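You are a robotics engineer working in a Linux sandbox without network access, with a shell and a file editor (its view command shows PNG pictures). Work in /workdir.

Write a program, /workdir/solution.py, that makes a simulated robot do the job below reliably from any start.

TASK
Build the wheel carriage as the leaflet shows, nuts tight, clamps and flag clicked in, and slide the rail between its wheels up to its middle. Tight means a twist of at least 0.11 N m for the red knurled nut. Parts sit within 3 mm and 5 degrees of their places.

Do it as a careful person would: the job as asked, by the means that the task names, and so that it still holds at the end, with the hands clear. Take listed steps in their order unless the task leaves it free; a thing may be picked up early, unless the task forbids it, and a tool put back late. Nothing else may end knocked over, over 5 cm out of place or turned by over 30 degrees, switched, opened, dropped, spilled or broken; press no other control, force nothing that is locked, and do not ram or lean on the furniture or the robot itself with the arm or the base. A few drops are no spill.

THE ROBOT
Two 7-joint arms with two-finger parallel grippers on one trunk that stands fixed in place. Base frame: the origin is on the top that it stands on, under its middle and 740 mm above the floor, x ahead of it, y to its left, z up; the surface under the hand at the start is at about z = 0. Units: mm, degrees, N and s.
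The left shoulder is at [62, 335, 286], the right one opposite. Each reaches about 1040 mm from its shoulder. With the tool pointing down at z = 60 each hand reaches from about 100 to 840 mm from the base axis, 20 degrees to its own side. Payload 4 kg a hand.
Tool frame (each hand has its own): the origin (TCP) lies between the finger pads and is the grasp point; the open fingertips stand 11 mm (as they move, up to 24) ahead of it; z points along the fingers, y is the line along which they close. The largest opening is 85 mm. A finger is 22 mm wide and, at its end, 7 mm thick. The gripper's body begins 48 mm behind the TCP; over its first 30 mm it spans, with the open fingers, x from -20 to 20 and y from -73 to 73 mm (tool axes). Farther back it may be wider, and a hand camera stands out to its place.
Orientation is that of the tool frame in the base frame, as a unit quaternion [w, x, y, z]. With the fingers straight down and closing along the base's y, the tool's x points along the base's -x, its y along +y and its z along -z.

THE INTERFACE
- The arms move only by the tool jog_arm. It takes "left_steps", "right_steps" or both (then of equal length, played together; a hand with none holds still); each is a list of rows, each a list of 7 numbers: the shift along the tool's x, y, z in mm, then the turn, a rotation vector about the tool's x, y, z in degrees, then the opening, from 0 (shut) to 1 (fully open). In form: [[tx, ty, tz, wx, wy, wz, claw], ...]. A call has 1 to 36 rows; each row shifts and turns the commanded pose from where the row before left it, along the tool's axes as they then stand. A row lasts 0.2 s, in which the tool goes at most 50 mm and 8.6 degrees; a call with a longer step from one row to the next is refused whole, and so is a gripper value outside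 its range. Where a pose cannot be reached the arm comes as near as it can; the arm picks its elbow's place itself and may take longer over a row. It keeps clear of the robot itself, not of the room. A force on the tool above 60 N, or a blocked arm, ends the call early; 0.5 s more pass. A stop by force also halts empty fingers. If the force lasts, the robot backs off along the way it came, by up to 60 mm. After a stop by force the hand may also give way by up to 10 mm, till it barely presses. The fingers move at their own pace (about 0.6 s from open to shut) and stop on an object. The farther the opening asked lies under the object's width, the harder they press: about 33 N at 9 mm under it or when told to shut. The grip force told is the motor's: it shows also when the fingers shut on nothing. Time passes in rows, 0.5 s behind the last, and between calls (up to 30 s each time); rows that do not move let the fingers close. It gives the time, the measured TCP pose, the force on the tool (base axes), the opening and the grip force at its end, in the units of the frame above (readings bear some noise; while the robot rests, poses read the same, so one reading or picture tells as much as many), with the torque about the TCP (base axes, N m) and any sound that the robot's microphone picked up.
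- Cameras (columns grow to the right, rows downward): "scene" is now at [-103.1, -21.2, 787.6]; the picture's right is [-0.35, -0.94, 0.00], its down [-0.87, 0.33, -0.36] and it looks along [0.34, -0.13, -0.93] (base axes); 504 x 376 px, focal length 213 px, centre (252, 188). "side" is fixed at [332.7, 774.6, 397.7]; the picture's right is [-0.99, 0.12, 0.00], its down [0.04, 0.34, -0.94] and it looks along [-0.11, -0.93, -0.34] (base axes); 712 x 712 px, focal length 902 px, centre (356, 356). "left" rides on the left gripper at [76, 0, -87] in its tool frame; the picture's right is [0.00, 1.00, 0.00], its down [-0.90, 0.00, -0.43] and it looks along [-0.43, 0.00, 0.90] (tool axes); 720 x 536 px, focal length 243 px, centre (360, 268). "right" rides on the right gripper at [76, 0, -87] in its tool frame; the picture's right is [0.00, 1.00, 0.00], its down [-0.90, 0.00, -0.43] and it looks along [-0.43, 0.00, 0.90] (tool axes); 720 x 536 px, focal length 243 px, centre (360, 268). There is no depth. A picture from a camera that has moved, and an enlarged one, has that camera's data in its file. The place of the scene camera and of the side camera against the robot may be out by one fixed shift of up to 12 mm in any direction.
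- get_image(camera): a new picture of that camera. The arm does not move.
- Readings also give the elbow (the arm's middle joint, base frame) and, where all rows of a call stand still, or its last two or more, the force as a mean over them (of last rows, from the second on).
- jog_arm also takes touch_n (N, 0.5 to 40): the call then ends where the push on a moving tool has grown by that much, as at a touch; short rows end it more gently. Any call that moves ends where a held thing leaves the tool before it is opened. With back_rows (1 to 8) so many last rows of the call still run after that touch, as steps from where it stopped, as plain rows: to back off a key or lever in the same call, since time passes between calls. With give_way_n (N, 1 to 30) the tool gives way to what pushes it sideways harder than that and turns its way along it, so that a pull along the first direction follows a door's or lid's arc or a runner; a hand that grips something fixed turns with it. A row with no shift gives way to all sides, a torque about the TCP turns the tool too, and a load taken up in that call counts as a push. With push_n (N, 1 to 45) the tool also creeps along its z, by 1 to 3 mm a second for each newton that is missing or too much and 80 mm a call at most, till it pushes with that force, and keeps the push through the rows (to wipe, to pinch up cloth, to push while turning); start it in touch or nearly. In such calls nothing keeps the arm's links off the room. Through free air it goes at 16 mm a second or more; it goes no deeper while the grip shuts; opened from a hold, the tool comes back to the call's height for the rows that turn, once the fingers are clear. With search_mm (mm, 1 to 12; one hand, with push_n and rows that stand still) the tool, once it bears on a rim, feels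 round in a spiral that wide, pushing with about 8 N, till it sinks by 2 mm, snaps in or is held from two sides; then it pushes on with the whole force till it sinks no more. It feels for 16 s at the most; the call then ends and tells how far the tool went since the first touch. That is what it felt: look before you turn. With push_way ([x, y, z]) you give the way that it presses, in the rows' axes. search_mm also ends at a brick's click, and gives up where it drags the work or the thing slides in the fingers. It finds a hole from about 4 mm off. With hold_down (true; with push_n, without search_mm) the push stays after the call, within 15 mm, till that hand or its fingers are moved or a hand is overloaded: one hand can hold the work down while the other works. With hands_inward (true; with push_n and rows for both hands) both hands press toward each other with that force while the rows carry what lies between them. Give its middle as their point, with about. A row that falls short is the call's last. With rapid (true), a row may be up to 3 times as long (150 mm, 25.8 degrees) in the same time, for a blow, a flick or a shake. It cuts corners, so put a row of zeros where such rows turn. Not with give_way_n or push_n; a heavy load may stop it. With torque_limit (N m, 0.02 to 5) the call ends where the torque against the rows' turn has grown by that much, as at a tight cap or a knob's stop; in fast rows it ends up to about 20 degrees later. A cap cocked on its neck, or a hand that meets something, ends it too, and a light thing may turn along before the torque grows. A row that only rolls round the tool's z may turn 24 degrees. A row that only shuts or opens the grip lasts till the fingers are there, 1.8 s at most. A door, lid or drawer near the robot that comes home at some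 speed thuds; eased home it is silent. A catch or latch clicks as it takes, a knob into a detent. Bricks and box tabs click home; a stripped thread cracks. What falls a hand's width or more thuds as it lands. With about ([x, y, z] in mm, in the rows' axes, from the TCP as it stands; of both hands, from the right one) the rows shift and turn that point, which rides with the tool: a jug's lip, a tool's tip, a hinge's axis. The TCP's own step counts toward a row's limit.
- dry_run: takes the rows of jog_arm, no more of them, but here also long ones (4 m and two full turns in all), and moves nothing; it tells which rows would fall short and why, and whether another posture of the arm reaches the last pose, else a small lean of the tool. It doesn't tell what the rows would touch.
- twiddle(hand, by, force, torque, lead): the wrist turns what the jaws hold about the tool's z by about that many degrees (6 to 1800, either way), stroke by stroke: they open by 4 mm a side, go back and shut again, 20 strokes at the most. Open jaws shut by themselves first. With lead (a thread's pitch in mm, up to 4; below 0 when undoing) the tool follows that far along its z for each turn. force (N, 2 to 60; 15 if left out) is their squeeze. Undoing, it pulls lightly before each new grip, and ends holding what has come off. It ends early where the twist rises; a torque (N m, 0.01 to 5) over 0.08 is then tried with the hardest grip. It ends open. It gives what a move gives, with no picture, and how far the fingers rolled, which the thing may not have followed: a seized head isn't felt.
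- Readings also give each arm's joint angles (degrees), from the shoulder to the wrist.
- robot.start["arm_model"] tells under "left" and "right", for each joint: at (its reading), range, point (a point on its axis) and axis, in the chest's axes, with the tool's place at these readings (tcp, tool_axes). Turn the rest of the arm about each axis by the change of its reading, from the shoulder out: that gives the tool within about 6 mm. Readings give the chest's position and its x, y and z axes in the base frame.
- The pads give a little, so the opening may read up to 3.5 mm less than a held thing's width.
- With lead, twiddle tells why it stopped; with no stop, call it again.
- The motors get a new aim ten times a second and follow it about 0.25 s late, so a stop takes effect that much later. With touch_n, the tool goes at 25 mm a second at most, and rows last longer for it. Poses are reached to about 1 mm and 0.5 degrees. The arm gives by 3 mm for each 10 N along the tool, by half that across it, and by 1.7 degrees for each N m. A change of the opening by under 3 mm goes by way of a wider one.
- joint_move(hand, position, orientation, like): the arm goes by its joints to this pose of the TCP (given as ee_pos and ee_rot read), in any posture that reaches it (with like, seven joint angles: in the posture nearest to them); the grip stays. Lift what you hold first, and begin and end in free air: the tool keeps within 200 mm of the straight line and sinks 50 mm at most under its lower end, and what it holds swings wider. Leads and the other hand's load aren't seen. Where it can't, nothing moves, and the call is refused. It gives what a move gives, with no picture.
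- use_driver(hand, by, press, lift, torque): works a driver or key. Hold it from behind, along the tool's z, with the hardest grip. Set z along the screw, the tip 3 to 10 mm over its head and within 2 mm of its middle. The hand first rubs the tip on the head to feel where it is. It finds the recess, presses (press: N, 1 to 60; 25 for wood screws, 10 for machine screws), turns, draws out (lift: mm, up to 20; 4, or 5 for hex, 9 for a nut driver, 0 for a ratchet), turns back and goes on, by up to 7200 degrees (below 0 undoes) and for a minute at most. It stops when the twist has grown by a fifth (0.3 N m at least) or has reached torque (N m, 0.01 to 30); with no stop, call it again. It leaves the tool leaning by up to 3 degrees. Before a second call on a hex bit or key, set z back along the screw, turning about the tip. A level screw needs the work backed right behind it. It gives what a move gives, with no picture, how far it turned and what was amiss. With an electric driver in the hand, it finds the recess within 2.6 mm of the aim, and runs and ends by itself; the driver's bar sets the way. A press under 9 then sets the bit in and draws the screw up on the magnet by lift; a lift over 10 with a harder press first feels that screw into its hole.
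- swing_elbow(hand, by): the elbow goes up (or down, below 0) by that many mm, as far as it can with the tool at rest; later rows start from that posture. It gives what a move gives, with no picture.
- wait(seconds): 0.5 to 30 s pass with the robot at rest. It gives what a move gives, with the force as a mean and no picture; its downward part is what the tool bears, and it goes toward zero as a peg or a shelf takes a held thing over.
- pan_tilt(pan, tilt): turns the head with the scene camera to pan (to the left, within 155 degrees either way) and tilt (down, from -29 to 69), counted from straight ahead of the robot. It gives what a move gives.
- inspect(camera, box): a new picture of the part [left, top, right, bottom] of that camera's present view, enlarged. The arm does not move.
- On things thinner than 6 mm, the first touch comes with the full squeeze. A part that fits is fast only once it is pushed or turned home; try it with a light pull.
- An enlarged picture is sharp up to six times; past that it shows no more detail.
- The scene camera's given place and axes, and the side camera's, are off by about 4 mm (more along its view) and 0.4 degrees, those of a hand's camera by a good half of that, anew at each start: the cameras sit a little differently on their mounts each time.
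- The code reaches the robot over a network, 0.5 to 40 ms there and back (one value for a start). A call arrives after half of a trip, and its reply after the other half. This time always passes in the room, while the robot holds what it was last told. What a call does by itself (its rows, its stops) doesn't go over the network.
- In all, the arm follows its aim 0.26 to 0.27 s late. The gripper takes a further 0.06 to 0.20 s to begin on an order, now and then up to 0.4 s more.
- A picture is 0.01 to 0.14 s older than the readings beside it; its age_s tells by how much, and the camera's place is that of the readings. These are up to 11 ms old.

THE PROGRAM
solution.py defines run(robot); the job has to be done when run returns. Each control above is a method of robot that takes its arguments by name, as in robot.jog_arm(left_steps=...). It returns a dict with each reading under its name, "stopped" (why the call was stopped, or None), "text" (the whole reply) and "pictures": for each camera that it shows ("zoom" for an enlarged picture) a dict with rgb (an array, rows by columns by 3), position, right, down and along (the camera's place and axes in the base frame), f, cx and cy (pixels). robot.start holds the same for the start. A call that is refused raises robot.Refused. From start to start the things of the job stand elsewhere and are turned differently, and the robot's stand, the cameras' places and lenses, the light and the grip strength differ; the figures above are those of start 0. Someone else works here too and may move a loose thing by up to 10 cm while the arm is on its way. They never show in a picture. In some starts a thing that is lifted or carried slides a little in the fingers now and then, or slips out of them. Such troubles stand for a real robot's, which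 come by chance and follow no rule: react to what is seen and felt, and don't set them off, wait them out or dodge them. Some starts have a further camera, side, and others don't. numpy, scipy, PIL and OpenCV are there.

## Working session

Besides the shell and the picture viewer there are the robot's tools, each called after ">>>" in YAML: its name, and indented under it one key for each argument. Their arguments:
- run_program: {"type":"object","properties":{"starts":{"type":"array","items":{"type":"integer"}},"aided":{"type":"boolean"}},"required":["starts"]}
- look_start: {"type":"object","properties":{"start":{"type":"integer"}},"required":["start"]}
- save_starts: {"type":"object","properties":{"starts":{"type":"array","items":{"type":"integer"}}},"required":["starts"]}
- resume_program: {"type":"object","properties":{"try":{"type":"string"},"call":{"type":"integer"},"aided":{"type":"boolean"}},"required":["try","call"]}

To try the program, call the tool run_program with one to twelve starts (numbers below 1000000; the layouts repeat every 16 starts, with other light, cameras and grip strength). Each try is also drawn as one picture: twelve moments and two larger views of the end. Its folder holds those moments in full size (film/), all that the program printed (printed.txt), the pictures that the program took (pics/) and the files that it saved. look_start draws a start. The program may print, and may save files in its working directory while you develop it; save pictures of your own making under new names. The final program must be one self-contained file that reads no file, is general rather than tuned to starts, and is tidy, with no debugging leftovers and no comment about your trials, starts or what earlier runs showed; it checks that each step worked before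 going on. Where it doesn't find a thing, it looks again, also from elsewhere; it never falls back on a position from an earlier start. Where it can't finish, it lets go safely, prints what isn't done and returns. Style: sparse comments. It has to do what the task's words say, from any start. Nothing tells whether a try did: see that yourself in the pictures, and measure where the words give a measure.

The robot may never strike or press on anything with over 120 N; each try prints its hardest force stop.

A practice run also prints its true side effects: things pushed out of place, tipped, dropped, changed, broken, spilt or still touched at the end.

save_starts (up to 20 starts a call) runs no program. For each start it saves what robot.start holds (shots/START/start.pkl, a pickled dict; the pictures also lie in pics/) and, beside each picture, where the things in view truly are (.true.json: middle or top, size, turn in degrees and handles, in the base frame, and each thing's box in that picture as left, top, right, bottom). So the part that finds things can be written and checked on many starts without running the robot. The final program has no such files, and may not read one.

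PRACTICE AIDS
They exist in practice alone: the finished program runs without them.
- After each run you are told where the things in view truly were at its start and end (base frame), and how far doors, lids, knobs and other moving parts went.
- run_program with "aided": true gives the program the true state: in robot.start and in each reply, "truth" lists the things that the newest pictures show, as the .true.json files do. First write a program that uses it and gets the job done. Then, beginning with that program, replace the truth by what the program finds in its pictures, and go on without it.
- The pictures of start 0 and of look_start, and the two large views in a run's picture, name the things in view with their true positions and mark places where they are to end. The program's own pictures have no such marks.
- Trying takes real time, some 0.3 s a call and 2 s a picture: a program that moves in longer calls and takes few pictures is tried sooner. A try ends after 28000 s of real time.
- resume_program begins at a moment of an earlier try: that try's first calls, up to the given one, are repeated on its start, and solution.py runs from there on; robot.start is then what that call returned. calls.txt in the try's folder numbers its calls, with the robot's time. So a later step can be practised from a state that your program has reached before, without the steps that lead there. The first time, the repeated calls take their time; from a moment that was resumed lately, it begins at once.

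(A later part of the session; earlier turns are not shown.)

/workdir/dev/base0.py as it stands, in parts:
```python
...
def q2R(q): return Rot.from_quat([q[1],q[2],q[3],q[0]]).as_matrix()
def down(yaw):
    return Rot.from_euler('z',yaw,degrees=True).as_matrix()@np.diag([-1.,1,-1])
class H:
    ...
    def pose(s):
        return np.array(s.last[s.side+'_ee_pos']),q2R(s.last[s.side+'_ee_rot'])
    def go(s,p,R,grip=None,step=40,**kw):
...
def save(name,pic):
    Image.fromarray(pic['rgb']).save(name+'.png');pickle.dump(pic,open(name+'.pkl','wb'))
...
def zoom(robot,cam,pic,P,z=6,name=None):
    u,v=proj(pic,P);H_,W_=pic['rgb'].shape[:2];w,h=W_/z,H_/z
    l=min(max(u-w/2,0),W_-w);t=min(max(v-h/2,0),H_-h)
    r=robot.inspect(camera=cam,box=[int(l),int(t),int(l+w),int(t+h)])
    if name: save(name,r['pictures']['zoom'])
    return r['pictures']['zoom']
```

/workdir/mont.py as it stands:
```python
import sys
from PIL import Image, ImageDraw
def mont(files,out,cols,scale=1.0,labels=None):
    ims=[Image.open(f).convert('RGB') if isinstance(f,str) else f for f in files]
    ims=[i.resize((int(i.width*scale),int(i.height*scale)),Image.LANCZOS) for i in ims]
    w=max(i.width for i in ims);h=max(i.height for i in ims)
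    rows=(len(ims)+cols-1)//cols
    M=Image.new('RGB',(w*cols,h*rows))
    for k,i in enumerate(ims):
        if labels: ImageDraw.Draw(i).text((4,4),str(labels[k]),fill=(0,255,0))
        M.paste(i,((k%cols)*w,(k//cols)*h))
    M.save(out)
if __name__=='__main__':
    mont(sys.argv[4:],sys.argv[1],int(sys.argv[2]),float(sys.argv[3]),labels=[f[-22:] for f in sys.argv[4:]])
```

```bash
cd /workdir; cat dev/base0.py - > solution.py <<'E'
def run(robot):
    r=robot.joint_move(hand='left',position=[350,450,350],orientation=[0,0,1,0])
    r=robot.joint_move(hand='right',position=[320,-20,180],orientation=[0,0,1,0],like=[50,10,0,120,0,50,130])
    def rv(r): return np.degrees(Rot.from_matrix(q2R(r['right_ee_rot'])@down(0).T).as_rotvec()).round(2)
    c=np.array([320.,-20,180]);log={}
    def series(name,calls,**kw):
        nonlocal c
        out=[]
        for rows in calls:
            r=robot.jog_arm(right_steps=[list(map(float,x))+[0]*(6-len(x))+[1] for x in rows],**kw)
            c=c+down(0)@np.sum([x[:3] for x in rows],0)
            out.append([*c,*r['right_ee_pos'],*rv(r),r['time_s']])
        log[name]=np.array(out)
    series('x.1',[[[-.1,0,0]]]*30)
    series('z.2',[[[0,0,.2]]]*30)
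    series('z2',[[[0,0,2]]]*20)
    series('wig',[[[0,0,-3],[0,0,3]]]*12)
    series('touch',[[[0,0,2]]]*12,touch_n=5)
    series('yaw',[[[0,0,0,0,0,.15]]]*16)
    series('big',[[[0,0,-30],[0,0,0],[0,0,0]],[[0,0,30],[0,0,0],[0,0,0]]]*8)
    pickle.dump(log,open('log.pkl','wb'))
E
```

```text
(no output)
```

>>> run_program:
  starts: [0]

```text
start 0: the program ran to its end; ended at 119 s after 138 calls; force stops 0; side effects: none; picture: runs/007_start0/film.png
truly, at the start (base frame, mm): round spacer middle [105.0, -145.0, 5.0], turned -13.0 degrees; guide wheel middle [204.0, 130.0, 5.0], turned 12.0 degrees; round spacer middle [368.0, -171.0, 5.0], turned -142.0 degrees; round spacer middle [150.0, 101.0, 5.0], turned -128.0 degrees; guide wheel middle [302.0, 150.0, 5.0], turned -77.0 degrees; round spacer middle [221.0, -101.0, 5.0], turned 37.0 degrees; guide wheel middle [197.0, 193.0, 5.0], turned -104.0 degrees; round spacer middle [298.0, 272.0, 5.0], turned -90.0 degrees; hex spacer middle [136.0, 154.0, 5.0], turned -16.0 degrees; top plate middle [267.0, -190.0, 18.0], turned -87.0 degrees; slotted rail middle [391.0, 28.0, 10.0], turned -95.0 degrees; red knurled nut middle [153.0, -44.0, 6.0], turned -106.0 degrees; red knurled nut middle [133.0, -90.0, 6.0], turned 38.0 degrees; red knurled nut middle [160.0, -203.0, 6.0], turned -102.0 degrees; belt clamp middle [254.0, -256.0, 16.0], turned -87.0 degrees; belt clamp middle [256.0, -291.0, 16.0], turned -87.0 degrees
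truly, at the end (base frame, mm): round spacer middle [105.0, -145.0, 5.0], turned -13.0 degrees; guide wheel middle [204.0, 130.0, 5.0], turned 12.0 degrees; round spacer middle [368.0, -171.0, 5.0], turned -142.0 degrees; round spacer middle [150.0, 101.0, 5.0], turned -128.0 degrees; guide wheel middle [302.0, 150.0, 5.0], turned -77.0 degrees; round spacer middle [221.0, -101.0, 5.0], turned 37.0 degrees; guide wheel middle [197.0, 193.0, 5.0], turned -104.0 degrees; round spacer middle [298.0, 272.0, 5.0], turned -90.0 degrees; hex spacer middle [136.0, 154.0, 5.0], turned -16.0 degrees; top plate middle [267.0, -190.0, 18.0], turned -87.0 degrees; slotted rail middle [391.0, 28.0, 10.0], turned -95.0 degrees; red knurled nut middle [153.0, -44.0, 6.0], turned -106.0 degrees; red knurled nut middle [133.0, -90.0, 6.0], turned 38.0 degrees; red knurled nut middle [160.0, -203.0, 6.0], turned -102.0 degrees; belt clamp middle [254.0, -256.0, 16.0], turned -87.0 degrees; belt clamp middle [256.0, -291.0, 16.0], turned -87.0 degrees
```

```bash
cd /workdir; python3 - <<'E'
import pickle,numpy as np
np.set_printoptions(precision=1,suppress=True,linewidth=220)
L=pickle.load(open('runs/007_start0/log.pkl','rb'))
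for k,a in L.items():
    e=a[:,3:6]-a[:,:3]
    print(k,'mean',e.mean(0),'sd',e.std(0).round(2),'dt',np.diff(a[:,-1]).mean())
    if k=='yaw': print(a[:,8])
    for i in range(3): print('  ',(a[:,3+i]-a[0,i]) if k in('x.1','z.2') else e[:,i])
E
```

```text
x.1 mean [-0.2  0.  -0. ] sd [0.4 0.2 0.5] dt 0.7482758620689656
   [0.2 0.2 0.2 0.2 0.2 0.2 0.  0.  0.  1.3 1.3 1.3 1.3 1.3 1.3 1.3 1.3 1.3 1.3 1.5 1.5 1.5 1.5 2.3 2.2 2.4 2.4 3.1 2.6 3.7]
   [-0.2 -0.2 -0.2 -0.2 -0.2 -0.2 -0.3 -0.3 -0.3  0.2  0.2  0.2  0.2  0.2  0.2  0.2  0.2  0.2  0.2  0.1  0.1  0.1  0.1 -0.1 -0.1 -0.2 -0.1  0.4  0.2 -0.2]
   [-0.3 -0.2 -0.3 -0.3 -0.3 -0.3  0.8  0.7  0.7 -0.5 -0.3 -0.4 -0.4 -0.4 -0.4 -0.4 -0.4 -0.4 -0.4  0.6  0.5  0.5  0.5  0.7  0.6 -0.8 -0.7  0.2  0.2  0.1]
z.2 mean [-0.  0. -0.] sd [0.4 0.2 0.4] dt 0.7482758620689656
   [ 0.7  0.7 -0.4 -0.1 -0.  -0.  -0.1 -0.  -0.1 -0.3 -0.3 -0.3 -0.3 -0.3 -0.  -0.  -0.  -0.  -0.  -0.  -0.3 -0.3 -0.3 -0.3  1.   0.9  0.9 -0.3 -0.2 -0.3]
   [-0.2 -0.2  0.1  0.1  0.2  0.2  0.2  0.2  0.2  0.   0.   0.   0.   0.   0.   0.   0.   0.   0.   0.   0.2  0.2  0.2  0.2 -0.3 -0.3 -0.3  0.   0.  -0.1]
   [ 0.1  0.2  0.  -1.1 -1.1 -1.  -1.1 -1.  -1.1 -2.3 -2.2 -2.2 -2.2 -2.2 -3.2 -3.1 -3.1 -3.1 -3.1 -3.1 -4.4 -4.4 -4.4 -4.4 -5.3 -5.2 -5.2 -5.4 -6.4 -6.5]
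z2 mean [-0.   0.2  0.1] sd [0.5 0.3 0.4] dt 0.7473684210526317
   [-0.3 -0.2 -0.3 -0.4 -0.1 -0.2 -0.4 -0.5 -0.3 -0.1  0.1  0.1 -0.  -1.  -0.   0.1  1.1  0.9  0.7  0.7]
   [ 0.1  0.   0.3  0.1  0.   0.2  0.1 -0.2 -0.2  0.5  0.4  0.1  0.4  0.7  0.5  0.7 -0.1  0.3  0.1 -0.2]
   [ 0.6 -0.  -0.1  0.9  0.4 -0.1 -0.2 -0.4 -0.5  0.2 -0.2 -0.4 -0.3 -0.3  0.3 -0.1  0.8  0.6  0.3  0.5]
wig mean [ 0.1 -0.3  0.1] sd [0.5 0.5 0.4] dt 0.945454545454546
   [ 0.7  0.6 -0.4 -0.   0.9 -0.2 -0.5  0.5  0.6  0.4 -0.4 -0.4]
   [ 0.  -0.2  0.1  0.2  0.   0.4 -0.3 -0.9 -0.8 -1.1 -0.6 -0.7]
   [ 0.5  0.8 -0.3 -0.1 -0.1  0.1  0.9  0.3 -0.5 -0.3 -0.2 -0.1]
touch mean [-0.  -0.3 -0.5] sd [0.3 0.4 0.5] dt 0.7454545454545457
   [-0.5 -0.3 -0.4 -0.1 -0.3 -0.   0.3  0.5  0.4  0.4 -0.1  0.1]
   [-0.7 -0.6 -0.5 -0.2 -0.2 -0.2  0.2  0.2  0.3  0.  -0.9 -0.9]
   [-0.4 -0.5 -0.8 -1.1 -0.1  0.5  0.2 -0.2 -0.4 -0.9 -1.4 -0.5]
yaw mean [ 0.2 -0.4  0. ] sd [0.4 0.3 0.3] dt 0.7466666666666668
[ 0.1 -0.3 -0.3 -0.3 -0.9 -0.9 -0.9 -0.9 -1.4 -1.4 -1.4 -1.9 -1.9 -1.9 -2.4 -2.4]
   [ 0.2  0.1 -0.1  0.2  0.2  0.4  0.4  0.4 -0.4 -0.3  0.6  0.5  0.6  0.6 -0.4 -0.4]
   [-0.9 -0.8 -1.1 -0.4 -0.4 -0.3 -0.3 -0.3 -0.2 -0.2 -0.4 -0.4 -0.4 -0.4 -0.1  0. ]
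   [-0.5 -0.5 -0.3  0.6 -0.1  0.2  0.2  0.2 -0.1  0.1  0.2  0.1  0.1  0.1 -0.   0.2]
big mean [0.2 0.3 0.3] sd [0.7 0.9 0.7] dt 1.146666666666667
   [ 0.8 -0.4  0.7 -0.1  0.7 -0.8 -0.2 -0.1  1.1  0.5  2.1  0.3  0.1 -0.3 -0.6 -0. ]
   [ 0.1  0.9  1.4  0.7 -0.1  0.5  1.5  1.1  0.8  0.6 -1.3 -0.7 -1.7 -0.5  0.3  0.7]
   [ 0.3  1.5  0.4 -0.2  0.5  0.6 -0.2  0.5  1.6 -0.2 -0.1  0.3 -0.8 -0.9  0.9  0.7]
```

```bash
cd /workdir
cat dev/base0.py - > solution.py <<'E'
def tilt(yaw,t): return down(yaw)@Rot.from_euler('y',t,degrees=True).as_matrix()
CAM=np.array([76,0,-87.])
def run(robot):
    robot.joint_move(hand='left',position=[300,480,350],orientation=[0,0,1,0])
    A=H(robot,'right')
    A.last=robot.joint_move(hand='right',position=[320,-20,200],orientation=[0,0,1,0],like=[50,10,0,120,0,50,130])
    log=[]
    def view(name,P,yaw,t,ahead,dist,z):
        R=tilt(yaw,t)
        ray=R@np.array([-np.sin(np.radians(ahead)),0,np.cos(np.radians(ahead))])
        p=np.array(P)-ray*dist-R@CAM
        A.go(p,R)
        r=robot.wait(seconds=0.5);A.last=r
        pic={'position':p+R@CAM,'right':R[:,1],'down':R@[-.9026,0,-.4305],'along':R@[-.4305,0,.9026],'f':243.4,'cx':360,'cy':268,'rgb':np.zeros((536,720))}
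        p1,R1=A.pose()
        pic.update(position=p1+R1@CAM)
        zp=zoom(robot,'right',pic,P,z)
        zp['tcp']=p1;zp['q']=r['right_ee_rot'];zp['joints']=r['right_joint angles']
        save(name,zp);print(name,p1,r['right_joint angles'])
    J=[243,6,45]
    k=0
    for yaw,t,ah,d in [(0,0,0,170),(0,0,20,170),(-45,0,10,160),(-90,0,0,170),(-90,0,25,190),(-135,0,10,160),(-180,0,0,170),(-180,0,22,190),(-230,0,10,160),(-270,0,10,200),(-180,20,10,170),(-135,-25,15,190),(-90,-30,20,220),(-45,20,10,230),(0,-20,15,190)]:
        view(f'jig{k:02d}',J,yaw,t,ah,d,3);k+=1
    for name,P in [('nut',[153,-44,6]),('sp',[221,-101,5]),('wheel',[302,150,5]),('hex',[136,154,5]),('plate',[267,-190,21]),('clamp',[256,-291,16]),('flag',[288,-273,16])]:
        A.go(A.pose()[0]+[0,0,80],A.pose()[1])
        yaw=-90 if P[1]<-150 else -45
        view(name+'_a',P,yaw,0,0,150,3 if name=='plate' else 6)
        view(name+'_b',P,yaw,-20,25,190,4 if name=='plate' else 6)
E
```

```text
(no output)
```

>>> run_program:
  starts: [0]

```text
start 0: the program ran to its end; ended at 107 s after 96 calls; force stops 0; side effects: none; picture: runs/008_start0/film.png
truly, at the start (base frame, mm): round spacer middle [105.0, -145.0, 5.0], turned -13.0 degrees; guide wheel middle [204.0, 130.0, 5.0], turned 12.0 degrees; round spacer middle [368.0, -171.0, 5.0], turned -142.0 degrees; round spacer middle [150.0, 101.0, 5.0], turned -128.0 degrees; guide wheel middle [302.0, 150.0, 5.0], turned -77.0 degrees; round spacer middle [221.0, -101.0, 5.0], turned 37.0 degrees; guide wheel middle [197.0, 193.0, 5.0], turned -104.0 degrees; round spacer middle [298.0, 272.0, 5.0], turned -90.0 degrees; hex spacer middle [136.0, 154.0, 5.0], turned -16.0 degrees; top plate middle [267.0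, -190.0, 18.0], turned -87.0 degrees; slotted rail middle [391.0, 28.0, 10.0], turned -95.0 degrees; red knurled nut middle [153.0, -44.0, 6.0], turned -106.0 degrees; red knurled nut middle [133.0, -90.0, 6.0], turned 38.0 degrees; red knurled nut middle [160.0, -203.0, 6.0], turned -102.0 degrees; belt clamp middle [254.0, -256.0, 16.0], turned -87.0 degrees; belt clamp middle [256.0, -291.0, 16.0], turned -87.0 degrees
truly, at the end (base frame, mm): round spacer middle [105.0, -145.0, 5.0], turned -13.0 degrees; guide wheel middle [204.0, 130.0, 5.0], turned 12.0 degrees; round spacer middle [368.0, -171.0, 5.0], turned -142.0 degrees; round spacer middle [150.0, 101.0, 5.0], turned -128.0 degrees; guide wheel middle [302.0, 150.0, 5.0], turned -77.0 degrees; round spacer middle [221.0, -101.0, 5.0], turned 37.0 degrees; guide wheel middle [197.0, 193.0, 5.0], turned -104.0 degrees; round spacer middle [298.0, 272.0, 5.0], turned -90.0 degrees; hex spacer middle [136.0, 154.0, 5.0], turned -16.0 degrees; top plate middle [267.0, -190.0, 18.0], turned -87.0 degrees; slotted rail middle [391.0, 28.0, 10.0], turned -95.0 degrees; red knurled nut middle [153.0, -44.0, 6.0], turned -106.0 degrees; red knurled nut middle [133.0, -90.0, 6.0], turned 38.0 degrees; red knurled nut middle [160.0, -203.0, 6.0], turned -102.0 degrees; belt clamp middle [254.0, -256.0, 16.0], turned -87.0 degrees; belt clamp middle [256.0, -291.0, 16.0], turned -87.0 degrees
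[ 0.  -1.6  0.3] [-0.04  0.23  0.23] None t 53.6 pics [] 0.71
go 7 err [-1.54  2.54  1.9 ] [ 0.02 -0.26 -0.03] None t 55.6 pics [] 1.15
nut_a [205.  -95.5  71. ] [53.5, 22.9, -5.8, 136.2, 6.8, 21.0, 69.8]
go 3 err [ 0.36  1.24 -0.99] [-0.34  0.17 -0.22] None t 58.4 pics [] 0.88
nut_b [130.4 -19.5  83.9] [94.9, 31.9, 6.5, 116.7, 14.5, 46.8, 34.4]
go 2 err [-1.6 -0.3  0. ] [ 0.27  0.01 -0.08] None t 60.5 pics [] 0.58
go 6 err [4.36 0.34 1.2 ] [-0.09 -0.21  0.33] None t 62.4 pics [] 1.0
sp_a [ 279.  -154.7   68.9] [38.6, 23.4, -0.2, 135.6, 1.1, 20.8, 95.5]
go 3 err [-1.64  0.74 -1.19] [-0.08 -0.03 -0.01] None t 65.1 pics [] 0.94
sp_b [196.  -77.   82.5] [94.0, 28.8, 19.6, 126.9, 13.0, 37.0, 48.1]
go 2 err [-0.4 -0.7  1.2] [0.26 0.04 0.07] None t 67.3 pics [] 0.62
go 7 err [-0.24 -4.06 -1.  ] [-0.26 -0.02 -0.03] None t 70.0 pics [] 1.33
wheel_a [355.5  92.3  67.1] [60.2, 43.2, 8.7, 90.5, -7.9, 47.1, 86.6]
go 3 err [ 2.26  0.94 -1.49] [ 0.08  0.   -0.15] None t 73.2 pics [] 1.0
wheel_b [280.8 174.4  82.1] [85.0, 52.9, 18.8, 71.0, 3.0, 66.9, 61.2]
go 2 err [-3.   1.2 -1.8] [0. 0. 0.] None t 76.1 pics [] 0.95
go 4 err [ 0.76  2.54 -0.3 ] [-0.19 -0.17 -0.13] None t 77.6 pics [] 1.33
hex_a [190.6 103.   67.4] [79.9, 37.3, 10.0, 103.8, -9.2, 39.8, 70.1]
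go 3 err [ 7.06 -9.86 -0.39] [1.62 1.65 0.02] None t 80.0 pics [] 0.8
hex_b [119.3 167.9  82.7] [100.2, 48.8, 17.7, 79.2, -0.2, 65.6, 48.2]
go 2 err [ 1.8 -0.6  0.6] [0.15 0.06 0.01] None t 82.2 pics [] 0.71
go 12 err [ 2.  -0.6  4.1] [-0.32 -0.16 -0.08] None t 85.8 pics [] 2.09
plate_a [ 268.8 -266.5   88.2] [23.0, 14.8, 6.9, 144.9, -3.7, 20.4, 77.1]
go 3 err [ 1.1  -0.58  2.51] [-0.2 -0.  -0. ] None t 88.5 pics [] 0.88
plate_b [ 268.2 -157.7  101.7] [65.3, 26.7, 16.4, 123.3, 7.5, 46.7, 34.5]
go 2 err [-1.4  1.6  0.1] [ 0.09 -0.09 -0.07] None t 90.7 pics [] 0.57
go 6 err [ 4.1 34.5 17.9] [-3.49  0.24 -0.08] None t 96.5 pics [] 2.51
clamp_a [ 260.  -332.5   96.8] [-52.1, 43.2, -86.3, 144.9, 61.0, 55.0, 8.9]
go 3 err [-1.2   1.22  0.41] [-0.2   0.06  0.32] None t 99.1 pics [] 0.85
clamp_b [ 255. -257.   95.] [-5.4, 42.5, -69.7, 136.3, 54.3, 65.1, -15.8]
go 2 err [ 1.3  0.6 -0.5] [ 0.09 -0.09 -0.07] None t 101.3 pics [] 0.61
go 4 err [-1.3 -2.6  0.2] [-0.08  0.24 -0.08] None t 102.7 pics [] 0.72
flag_a [ 286.8 -351.5   79.2] [-57.8, 52.3, -85.0, 142.0, 67.5, 58.6, 13.8]
go 3 err [-0.9   2.62  0.61] [ 0.21  0.07 -0.09] None t 105.5 pics [] 1.12
flag_b [ 287.1 -237.6   95.1] [-6.4, 47.5, -71.5, 129.9, 56.2, 71.2, -13.8]
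```

```bash
cd /workdir; cd runs/008_start0; grep -E "^(jig)" printed.txt; cd ../..; python3 mont.py v/a.png 4 0.5 runs/008_start0/jig{00,01,02,03,04,05,06,07,08,09,10,11,12,13,14}.png;  python3 mont.py v/b.png 4 0.55 runs/008_start0/{nut,sp,wheel,hex,plate,clamp,flag}_{a,b}.png
```

```text
jig00 [318.3   4.5 128.7] [56.5, 27.9, 6.3, 106.4, -4.4, 46.0, 132.3]
jig01 [261.    7.6 118.5] [64.3, 26.0, 6.9, 112.7, -4.4, 41.6, 124.9]
jig02 [278.1 -27.2 114.9] [68.2, 25.1, 19.0, 116.8, -12.4, 40.2, 93.7]
jig03 [242.9 -70.8 127.2] [80.4, 18.8, 32.7, 126.4, -16.6, 38.5, 54.0]
jig04 [243.   10.3 129.7] [84.9, 26.0, 31.6, 113.9, -18.8, 45.0, 47.7]
jig05 [209.8 -27.6 116.2] [96.3, 25.0, 43.6, 123.6, -26.5, 40.9, 9.9]
jig06 [167.    5.3 127.8] [113.5, 29.0, 57.0, 120.6, -33.3, 47.8, -35.9]
jig07 [236.9   6.8 132.4] [101.5, 31.5, 56.0, 115.1, -33.7, 51.2, -26.8]
jig08 [212.7  42.6 117.9] [110.5, 41.6, 66.7, 112.2, -45.9, 58.3, -72.3]
jig09 [242.4  47.2 154.9] [110.7, 44.6, 77.1, 106.9, -47.3, 68.8, -107.4]
jig10 [172.    5.3 104.7] [130.4, 35.3, 59.2, 126.2, -20.5, 30.9, -60.2]
jig11 [255.6  17.3 143.7] [73.6, 41.9, 29.2, 86.8, -20.3, 82.0, 5.7]
jig12 [241.8  66.  149.8] [82.4, 47.7, 21.1, 73.4, -2.9, 88.5, 26.8]
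jig13 [302.7 -52.5 163.8] [21.9, 22.4, -14.0, 113.0, -18.4, 50.2, 112.5]
jig14 [234.3   6.7 144.1] [72.3, 20.7, -7.5, 120.7, 35.7, 40.5, 72.5]
```

View /workdir/v/a.png

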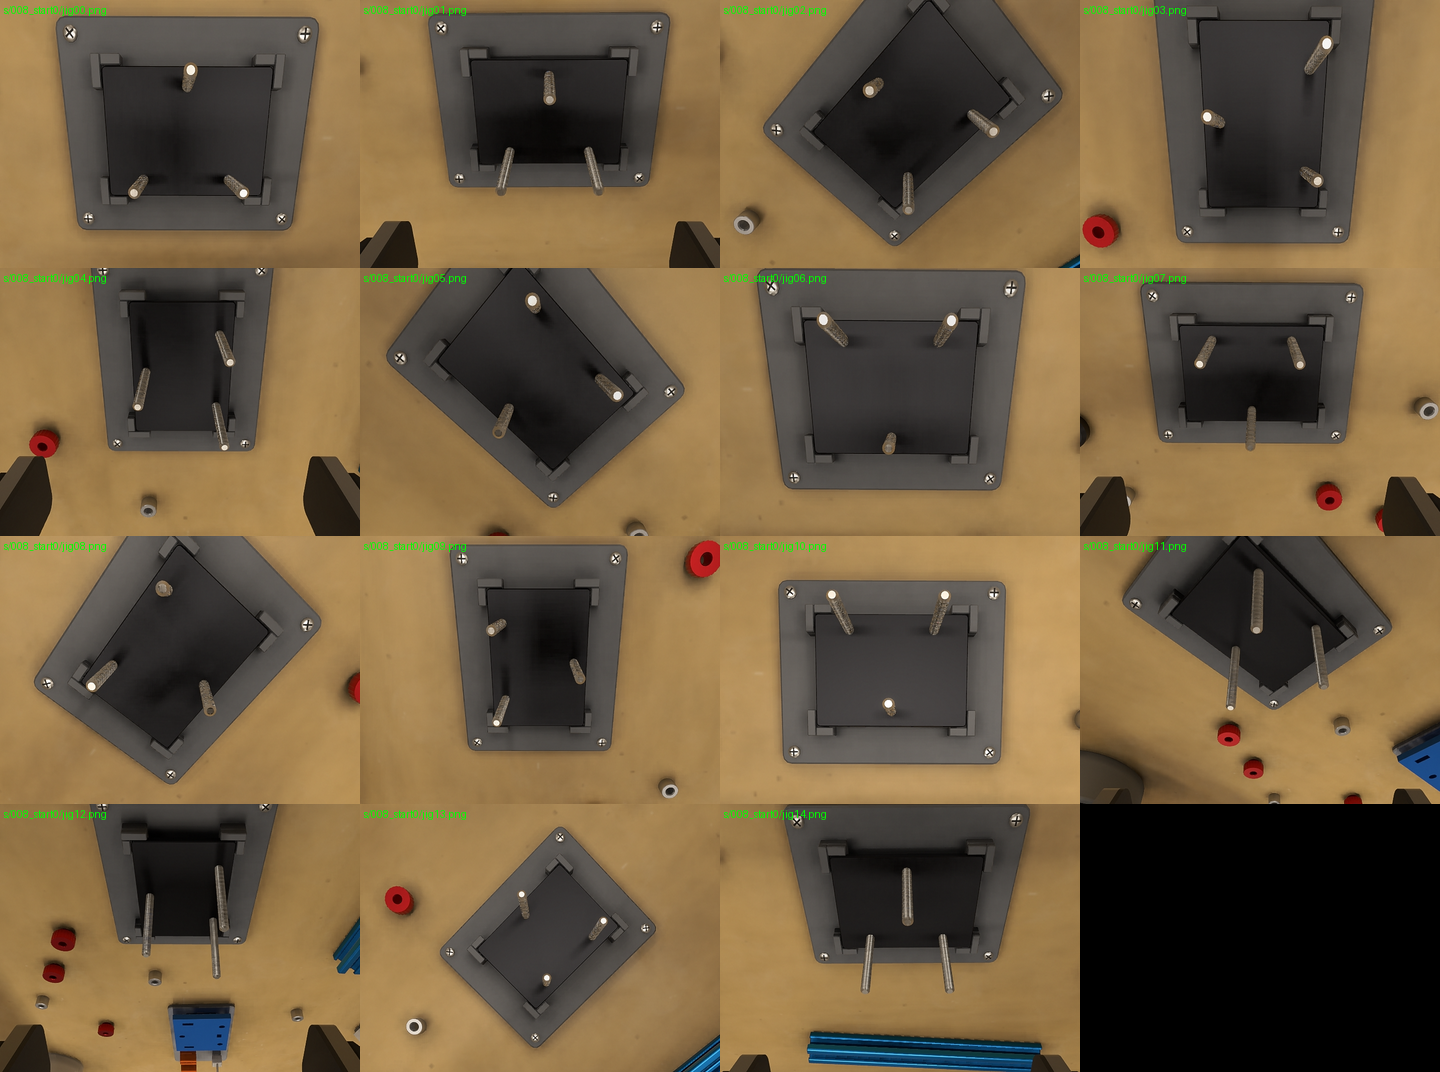

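View /workdir/v/b.png

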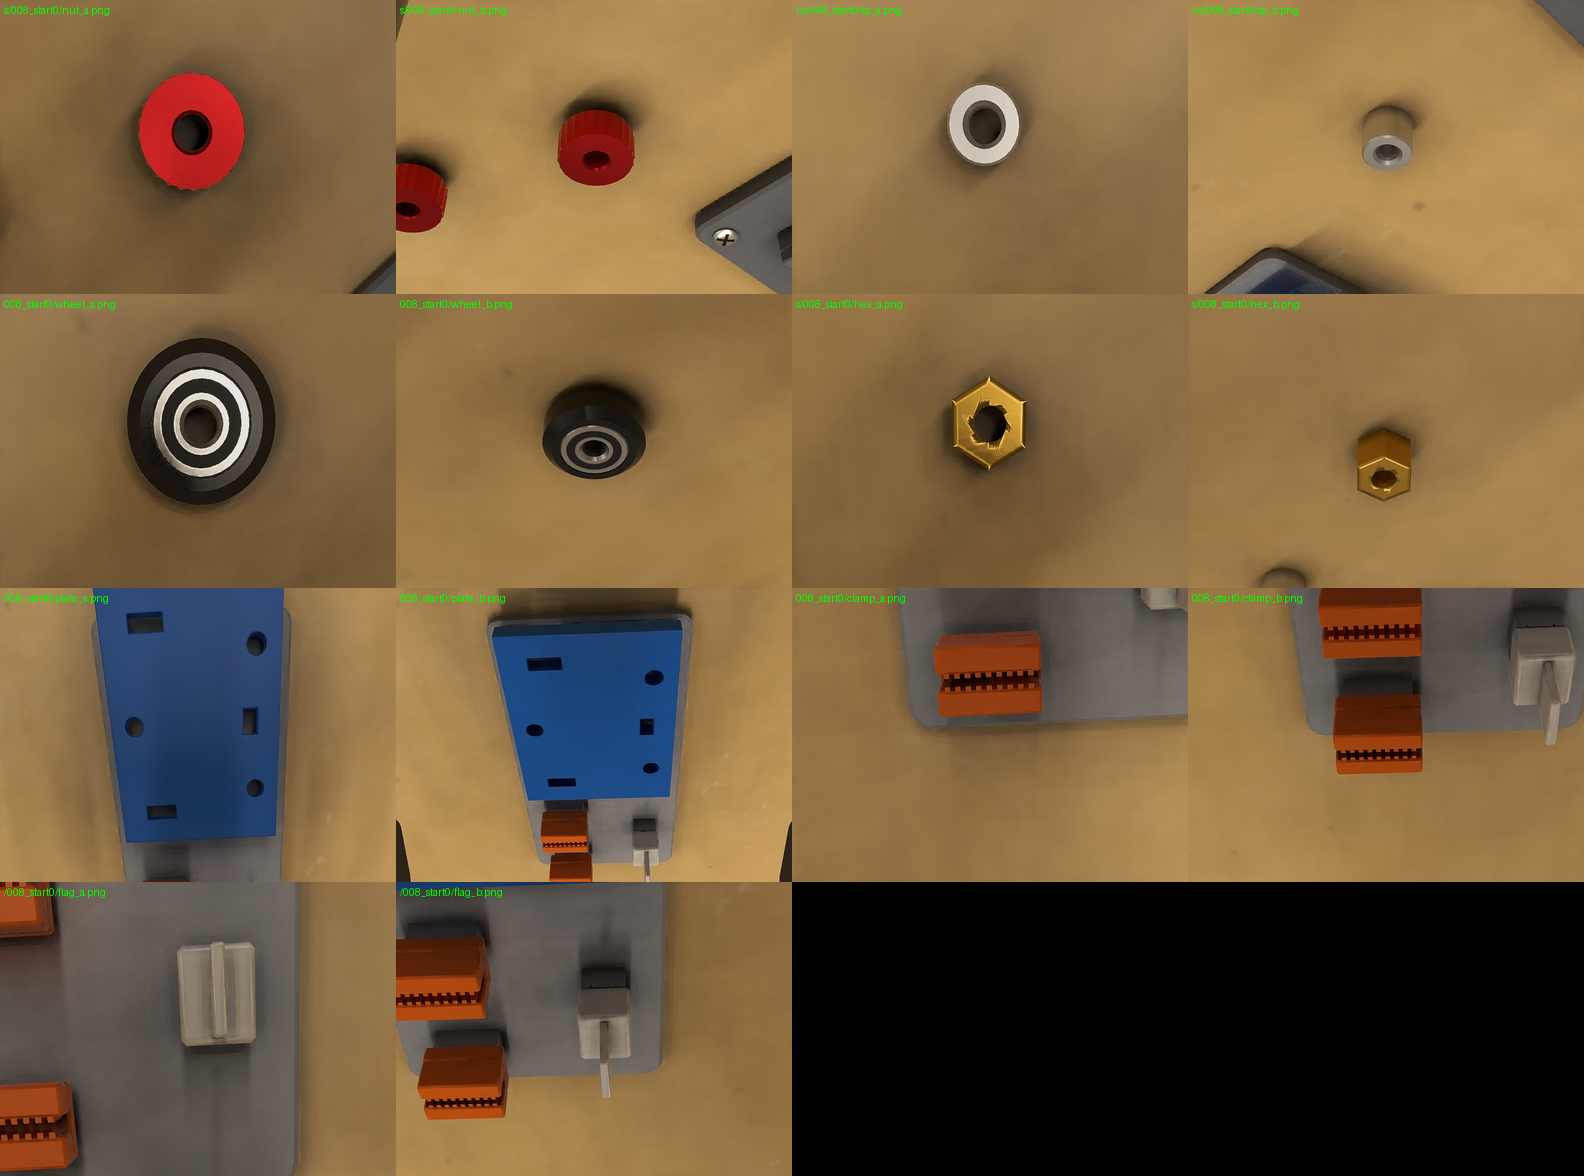

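```bash
cd /workdir; cat > dev/tools.py <<'E'
import numpy as np,cv2,pickle
from PIL import Image,ImageDraw
def load(f): return pickle.load(open(f,'rb'))
def proj(pic,P):
    d=np.asarray(P,float)-pic['position'];z=d@pic['along']
    return np.stack([pic['cx']+pic['f']*(d@pic['right'])/z,pic['cy']+pic['f']*(d@pic['down'])/z],-1)
def ray(pic,uv):
    uv=np.asarray(uv,float)
    return (uv[...,:1]-pic['cx'])/pic['f']*pic['right']+(uv[...,1:]-pic['cy'])/pic['f']*pic['down']+pic['along']
def plane(pic,o,a,b,w,h,res,grid=10):
    o,a,b=map(lambda x:np.array(x,float),(o,a,b))
    U,V=np.meshgrid(np.arange(-w/2,w/2,res),np.arange(h/2,-h/2,-res))
    uv=proj(pic,o+U[...,None]*a+V[...,None]*b).astype(np.float32)-.5
    im=cv2.remap(pic['rgb'],uv[...,0],uv[...,1],cv2.INTER_CUBIC)
    im=(255*(im/255.)**.7).astype(np.uint8)
    if grid:
        for x in np.arange(-(w/2//grid)*grid,w/2,grid):
            for y in np.arange(-(h/2//grid)*grid,h/2,grid):
                cv2.circle(im,(int(round((x+w/2)/res)),int(round((h/2-y)/res))),2 if x==0 or y==0 else 1,(0,255,0),-1)
    return Image.fromarray(im)
def tri(obs):
    A=np.zeros((3,3));b=np.zeros(3)
    for pic,uv in obs:
        d=ray(pic,uv);d/=np.linalg.norm(d);M=np.eye(3)-np.outer(d,d);A+=M;b+=M@pic['position']
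    return np.linalg.solve(A,b)
E
python3 - <<'E'
import sys;sys.path+=['dev','.']
from tools import *
from scipy.spatial.transform import Rotation as Rot
np.set_printoptions(precision=2,suppress=True)
P=[load(f'runs/008_start0/jig{k:02d}.pkl') for k in range(15)]
for p in P[:15:3]:
    q=p['q'];R=Rot.from_quat([q[1],q[2],q[3],q[0]]).as_matrix()
    print(R.T@(p['position']-p['tcp']),(R.T@p['along'])*100,(R.T@p['right'])*100)
# rough picks from the montage (half size)
def uv(k,x,y): return (P[k],((x-360*(k%4))*2,(y-268*(k//4))*2))
print('lone',tri([uv(0,191,70),uv(1,549,99),uv(3,1207,117),uv(10,888,703),uv(13,546,978) if 0 else uv(14,907,920)]) if 0 else '')
def u(k,x,y): return (P[k],(x*2-720*(k%4),y*2-536*(k//4)))
def w(k,x,y):
    col=k%4;row=k//4
    return (P[k],((x-360*col)*2,(y-268*row)*2))
print('lone',tri([w(0,191,70),w(1,549,99),w(3,1207,117),w(10,888,703),w(14,907,920)]))
print('p1',tri([w(0,133,192),w(3,1317,181),w(10,945,595),w(6,951,320),w(7,1300,365)]))
print('p2',tri([w(0,243,193),w(3,1326,44),w(10,832,595),w(6,823,320),w(7,1199,364)]))
print('s1',tri([w(0,70,33),w(1,441,27),w(10,989,753),w(6,989,479),w(7,1335,435)]))
print('s2',tri([w(0,305,34),w(1,657,26),w(10,794,752),w(6,794,478),w(7,1168,434)]))
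print('s3',tri([w(0,88,218),w(1,459,178),w(10,994,593),w(6,1011,288),w(7,1351,297)]))
print('s4',tri([w(0,281,219),w(1,639,178),w(10,790,593),w(6,771,287),w(7,1153,296)]))
E
```

```text
[ 75.95  -0.17 -87.1 ] [-43.02  -0.05  90.27] [  0.12 100.     0.1 ]
[ 75.59  -0.49 -87.07] [-43.07  -0.01  90.25] [  0.09 100.     0.05]
[ 75.4   -0.02 -87.1 ] [-43.06   0.05  90.25] [  0.2  100.     0.04]
[ 75.65   0.   -87.12] [-43.05   0.13  90.26] [  0.09 100.    -0.1 ]
[ 75.54  -0.18 -87.37] [-43.     0.09  90.28] [  0.12 100.    -0.05]
lone 
lone [222.98  10.09  60.87]
p1 [266.26 -11.47  63.84]
p2 [266.34  32.75  63.16]
s1 [200.83 -46.29   0.1 ]
s2 [200.89  67.01  -0.18]
s3 [289.28 -46.31   1.73]
s4 [289.18  66.22   2.04]
```

```bash
cd /workdir; python3 - <<'E'
from PIL import Image
import numpy as np
from mont import mont
ims=[Image.fromarray((255*(np.array(Image.open(f'runs/008_start0/jig{k:02d}.png'))/255.)**.65).astype(np.uint8)) for k in (10,12,0,11)]
mont(ims,'v/a.png',2)
E
```

```text
(no output)
```

View /workdir/v/a.png

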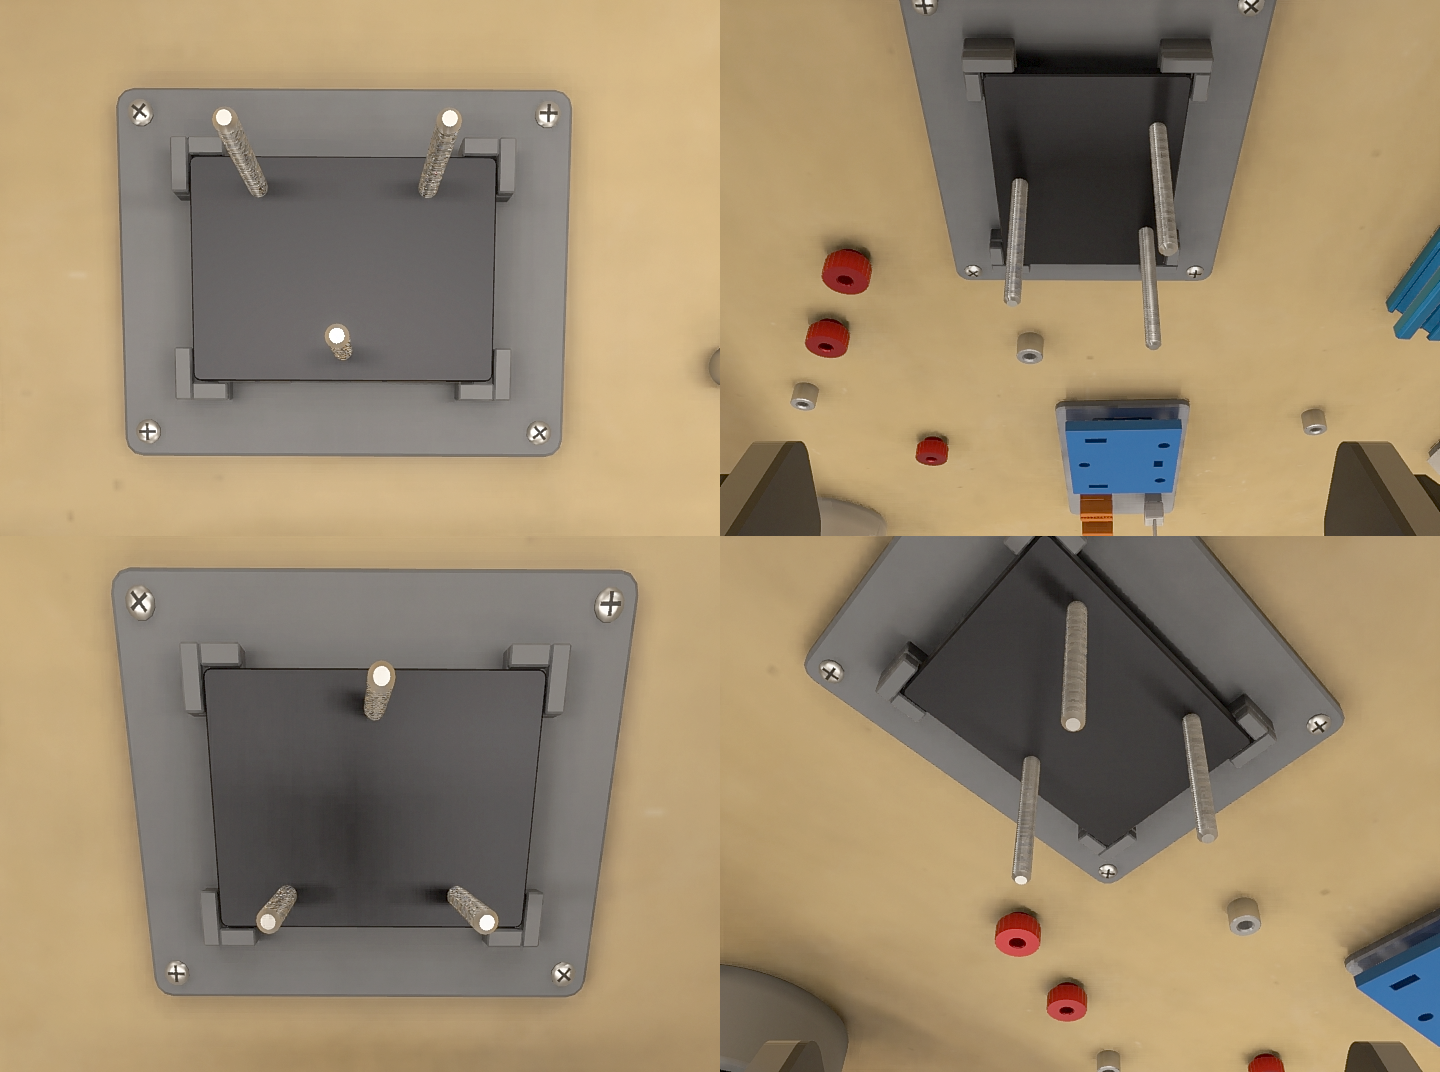

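```bash
cd /workdir; cat > dev/fit0.py <<'E'
import sys;sys.path+=['dev','.']
from tools import *
from scipy.spatial.transform import Rotation as Rot
from scipy.optimize import least_squares
from scipy.ndimage import map_coordinates,gaussian_filter1d
def ring(r,z,n=48,c=(0,0)):
    a=np.arange(n)*2*np.pi/n
    return np.stack([c[0]+r*np.cos(a),c[1]+r*np.sin(a),np.full(n,float(z))],1)
def rrect(l,w,r,z,c=(0,0)):
    out=[]
    for k,(sx,sy) in enumerate([(1,1),(-1,1),(-1,-1),(1,-1)]):
        for a in np.radians(k*90+np.linspace(0,90,5 if r else 1)):
            out.append([c[0]+sx*(l/2-r)+r*np.cos(a),c[1]+sy*(w/2-r)+r*np.sin(a),z])
    return np.array(out)
def outline(pic,V,step=6):
    uv=proj(pic,V);h=cv2.convexHull(uv.astype(np.float32),returnPoints=False).ravel()
    a,b=h,np.roll(h,-1);L=np.linalg.norm(uv[b]-uv[a],axis=1);cum=np.r_[0,np.cumsum(L)]
    s=np.arange(step/2,cum[-1],step);k=np.searchsorted(cum,s)-1;t=(s-cum[k])/L[k]
    d=(uv[b]-uv[a])[k]/L[k,None];n=np.stack([d[:,1],-d[:,0]],1)
    p=uv[a[k]]*(1-t[:,None])+uv[b[k]]*t[:,None]
    if np.mean(np.sum(n*(p-uv.mean(0)),1))<0:n=-n
    return a[k],b[k],t,n,uv[h]
def hits(F,p,n,reach,signed=True):
    s=np.arange(-reach-2,reach+2.01,.5);tn=np.stack([-n[:,1],n[:,0]],1)
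    prof=0
    for o in(-2,-1,0,1,2):
        q=p[:,None]+s[None,:,None]*n[:,None]+o*tn[:,None]-.5
        prof=prof+map_coordinates(F,[q[...,1],q[...,0]],order=1,mode='nearest')/5
    g=-gaussian_filter1d(prof,1.6,axis=1,order=1)*2
    if not signed:g=abs(g)
    w=g*np.exp(-.5*(s/reach)**2);k=np.argmax(w[:,4:-4],1)+4;i=np.arange(len(p))
    y0,y1,y2=g[i,k-1],g[i,k],g[i,k+1];d=np.clip(.5*(y0-y2)/np.minimum(y0-2*y1+y2,-1e-9),-1,1)
    ok=(p[:,0]>3)&(p[:,1]>3)&(p[:,0]<F.shape[1]-3)&(p[:,1]<F.shape[0]-3)
    return p+n*(s[k]+d*.5)[:,None],y1*ok
def fix(pic,e):
    M=np.stack([pic['right'],pic['down'],pic['along']],1);u,_,vt=np.linalg.svd(M);M=u@vt
    M2=M@Rot.from_rotvec(np.radians(e[3:6])).as_matrix()
    return dict(pic,position=pic['position']+M@e[:3],right=M2[:,0],down=M2[:,1],along=M2[:,2],f=pic['f']*(1+(e[6] if len(e)>6 else 0)))
def feats(pic):
    x=pic['rgb'].astype(np.float32)+6;l=np.log(x)
    return dict(grey=l[...,2]-l[...,0],lum=np.log(x.sum(2)),dark=-np.log(x.sum(2)),blue=(x[...,2]-x[...,0])/x.sum(2),red=(x[...,0]-x[...,1])/x.sum(2))
def ba(pics,model,x0,free,e0,efree,reaches,show=None,step=6):
    """model(x)-> list of (verts, feature, signed, occluder idx list)"""
    x=np.array(x0,float);e=np.array(e0,float);Fs=[feats(p) for p in pics]
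    for reach in reaches:
        data=[];M=model(x)
        for i,p in enumerate(pics):
            pc=fix(p,e);O=[outline(pc,m[0],step) for m in M]
            for j,(V,f,sg,occ) in enumerate(M):
                if f is None: continue
                a,b,t,n,_=O[j];q=proj(pc,V[a])*(1-t[:,None])+proj(pc,V[b])*t[:,None]
                keep=np.ones(len(q),bool)
                for o in occ: keep&=np.array([cv2.pointPolygonTest(O[o][4].astype(np.float32),tuple(map(float,z)),True)<-3 for z in q])
                h,g=hits(Fs[i][f],q,n,reach,sg);keep&=g>.02
                data.append((i,j,a[keep],b[keep],t[keep],n[keep],h[keep]))
        def res(v):
            xx=x.copy();xx[free]=v[:len(free)];ee=e.copy();ee[efree]=v[len(free):];M=model(xx);pcs=[fix(p,ee) for p in pics];out=[]
            for i,j,a,b,t,n,h in data:
                uv=proj(pcs[i],M[j][0]);out.append(np.sum((uv[a]*(1-t[:,None])+uv[b]*t[:,None]-h)*n,1))
            return out
        r=least_squares(lambda v:np.concatenate(res(v)),np.r_[x[free],e[efree]],loss='cauchy',f_scale=max(.6,reach/6),max_nfev=15,x_scale='jac')
        x[free]=r.x[:len(free)];e[efree]=r.x[len(free):]
        print(reach,'med',np.median(abs(r.fun)).round(2),'n',len(r.fun))
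    if show:
        ims=[];M=model(x)
        for i,p in enumerate(pics):
            im=(255*(p['rgb']/255.)**.65).astype(np.uint8);pc=fix(p,e)
            for m in M: cv2.polylines(im,[np.round((outline(pc,m[0])[4]-.5)*16).astype(np.int32)],True,(0,255,0),1,cv2.LINE_AA,4)
            ims.append(Image.fromarray(im))
        show.extend(ims)
    return x,e,data,res(r.x)
def place(V,x,y,yaw,z=0): return V@Rot.from_euler('z',yaw,degrees=True).as_matrix().T+[x,y,z]
E
cat > dev/m1.py <<'E'
from fit0 import *
np.set_printoptions(precision=2,suppress=True,linewidth=200)
P=[load(f'runs/008_start0/jig{k:02d}.pkl') for k in range(15)]
names='x y yaw L W t z0 bx by byaw pl pw pz zt r u v1 v0'.split()
def model(x):
    X=dict(zip(names,x));globals().update({'_'+k:v for k,v in X.items()})
    base=place(np.vstack([rrect(_L,_W,4,_z0),rrect(_L,_W,4,_t)]),_x,_y,_yaw)
    pl=place(rrect(_pl,_pw,1.5,_pz),_bx,_by,_byaw)
    B=[place(np.vstack([ring(_r,_pz,24,c),ring(_r,_zt-1,24,c),ring(_r-.9,_zt,24,c)]),_bx,_by,_byaw) for c in[(0,_v0),(_u,_v1),(-_u,_v1)]]
    return [(base,'grey',True,[2,3,4]),(pl,'dark',True,[2,3,4])]+[(b,'lum',True,[]) for b in B]
x0=[245,10.3,-90,124,100,3,0,245,10.3,-90,76,56,11,63,2.5,22,21.5,-21.5]
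ims=[0]
x,e,d,r=ba(P,model,x0,[0,1,2,3,4,7,8,9,10,11,12,13,15,16,17],np.zeros(7),[0,1,2],[25,15,10])
x,e,d,r=ba(P,model,x,list(range(18)),e,[0,1,2,3,4,5],[8,5,3,3],ims)
print(dict(zip(names,x.round(2).tolist())),e)
for j in range(5): print(j,[round(float(np.median(abs(rr))),2) for dd,rr in zip(d,r) if dd[1]==j and len(rr)])
from mont import mont
mont([ims[k+1] for k in(0,11,12,10)],'v/a.png',2)
E
cd /workdir; time PYTHONPATH=dev:. python3 dev/m1.py
```

```text
Traceback (most recent call last):
  File "/workdir/dev/m1.py", line 1, in <module>
    from fit0 import *
  File "/workdir/dev/fit0.py", line 2, in <module>
    from tools import *
  File "/workdir/dev/tools.py", line 1, in <module>
    import numpy as np,cv2,pickle
ModuleNotFoundError: No module named 'cv2'

real	0m0.218s
user	0m0.137s
sys	0m0.041s
```

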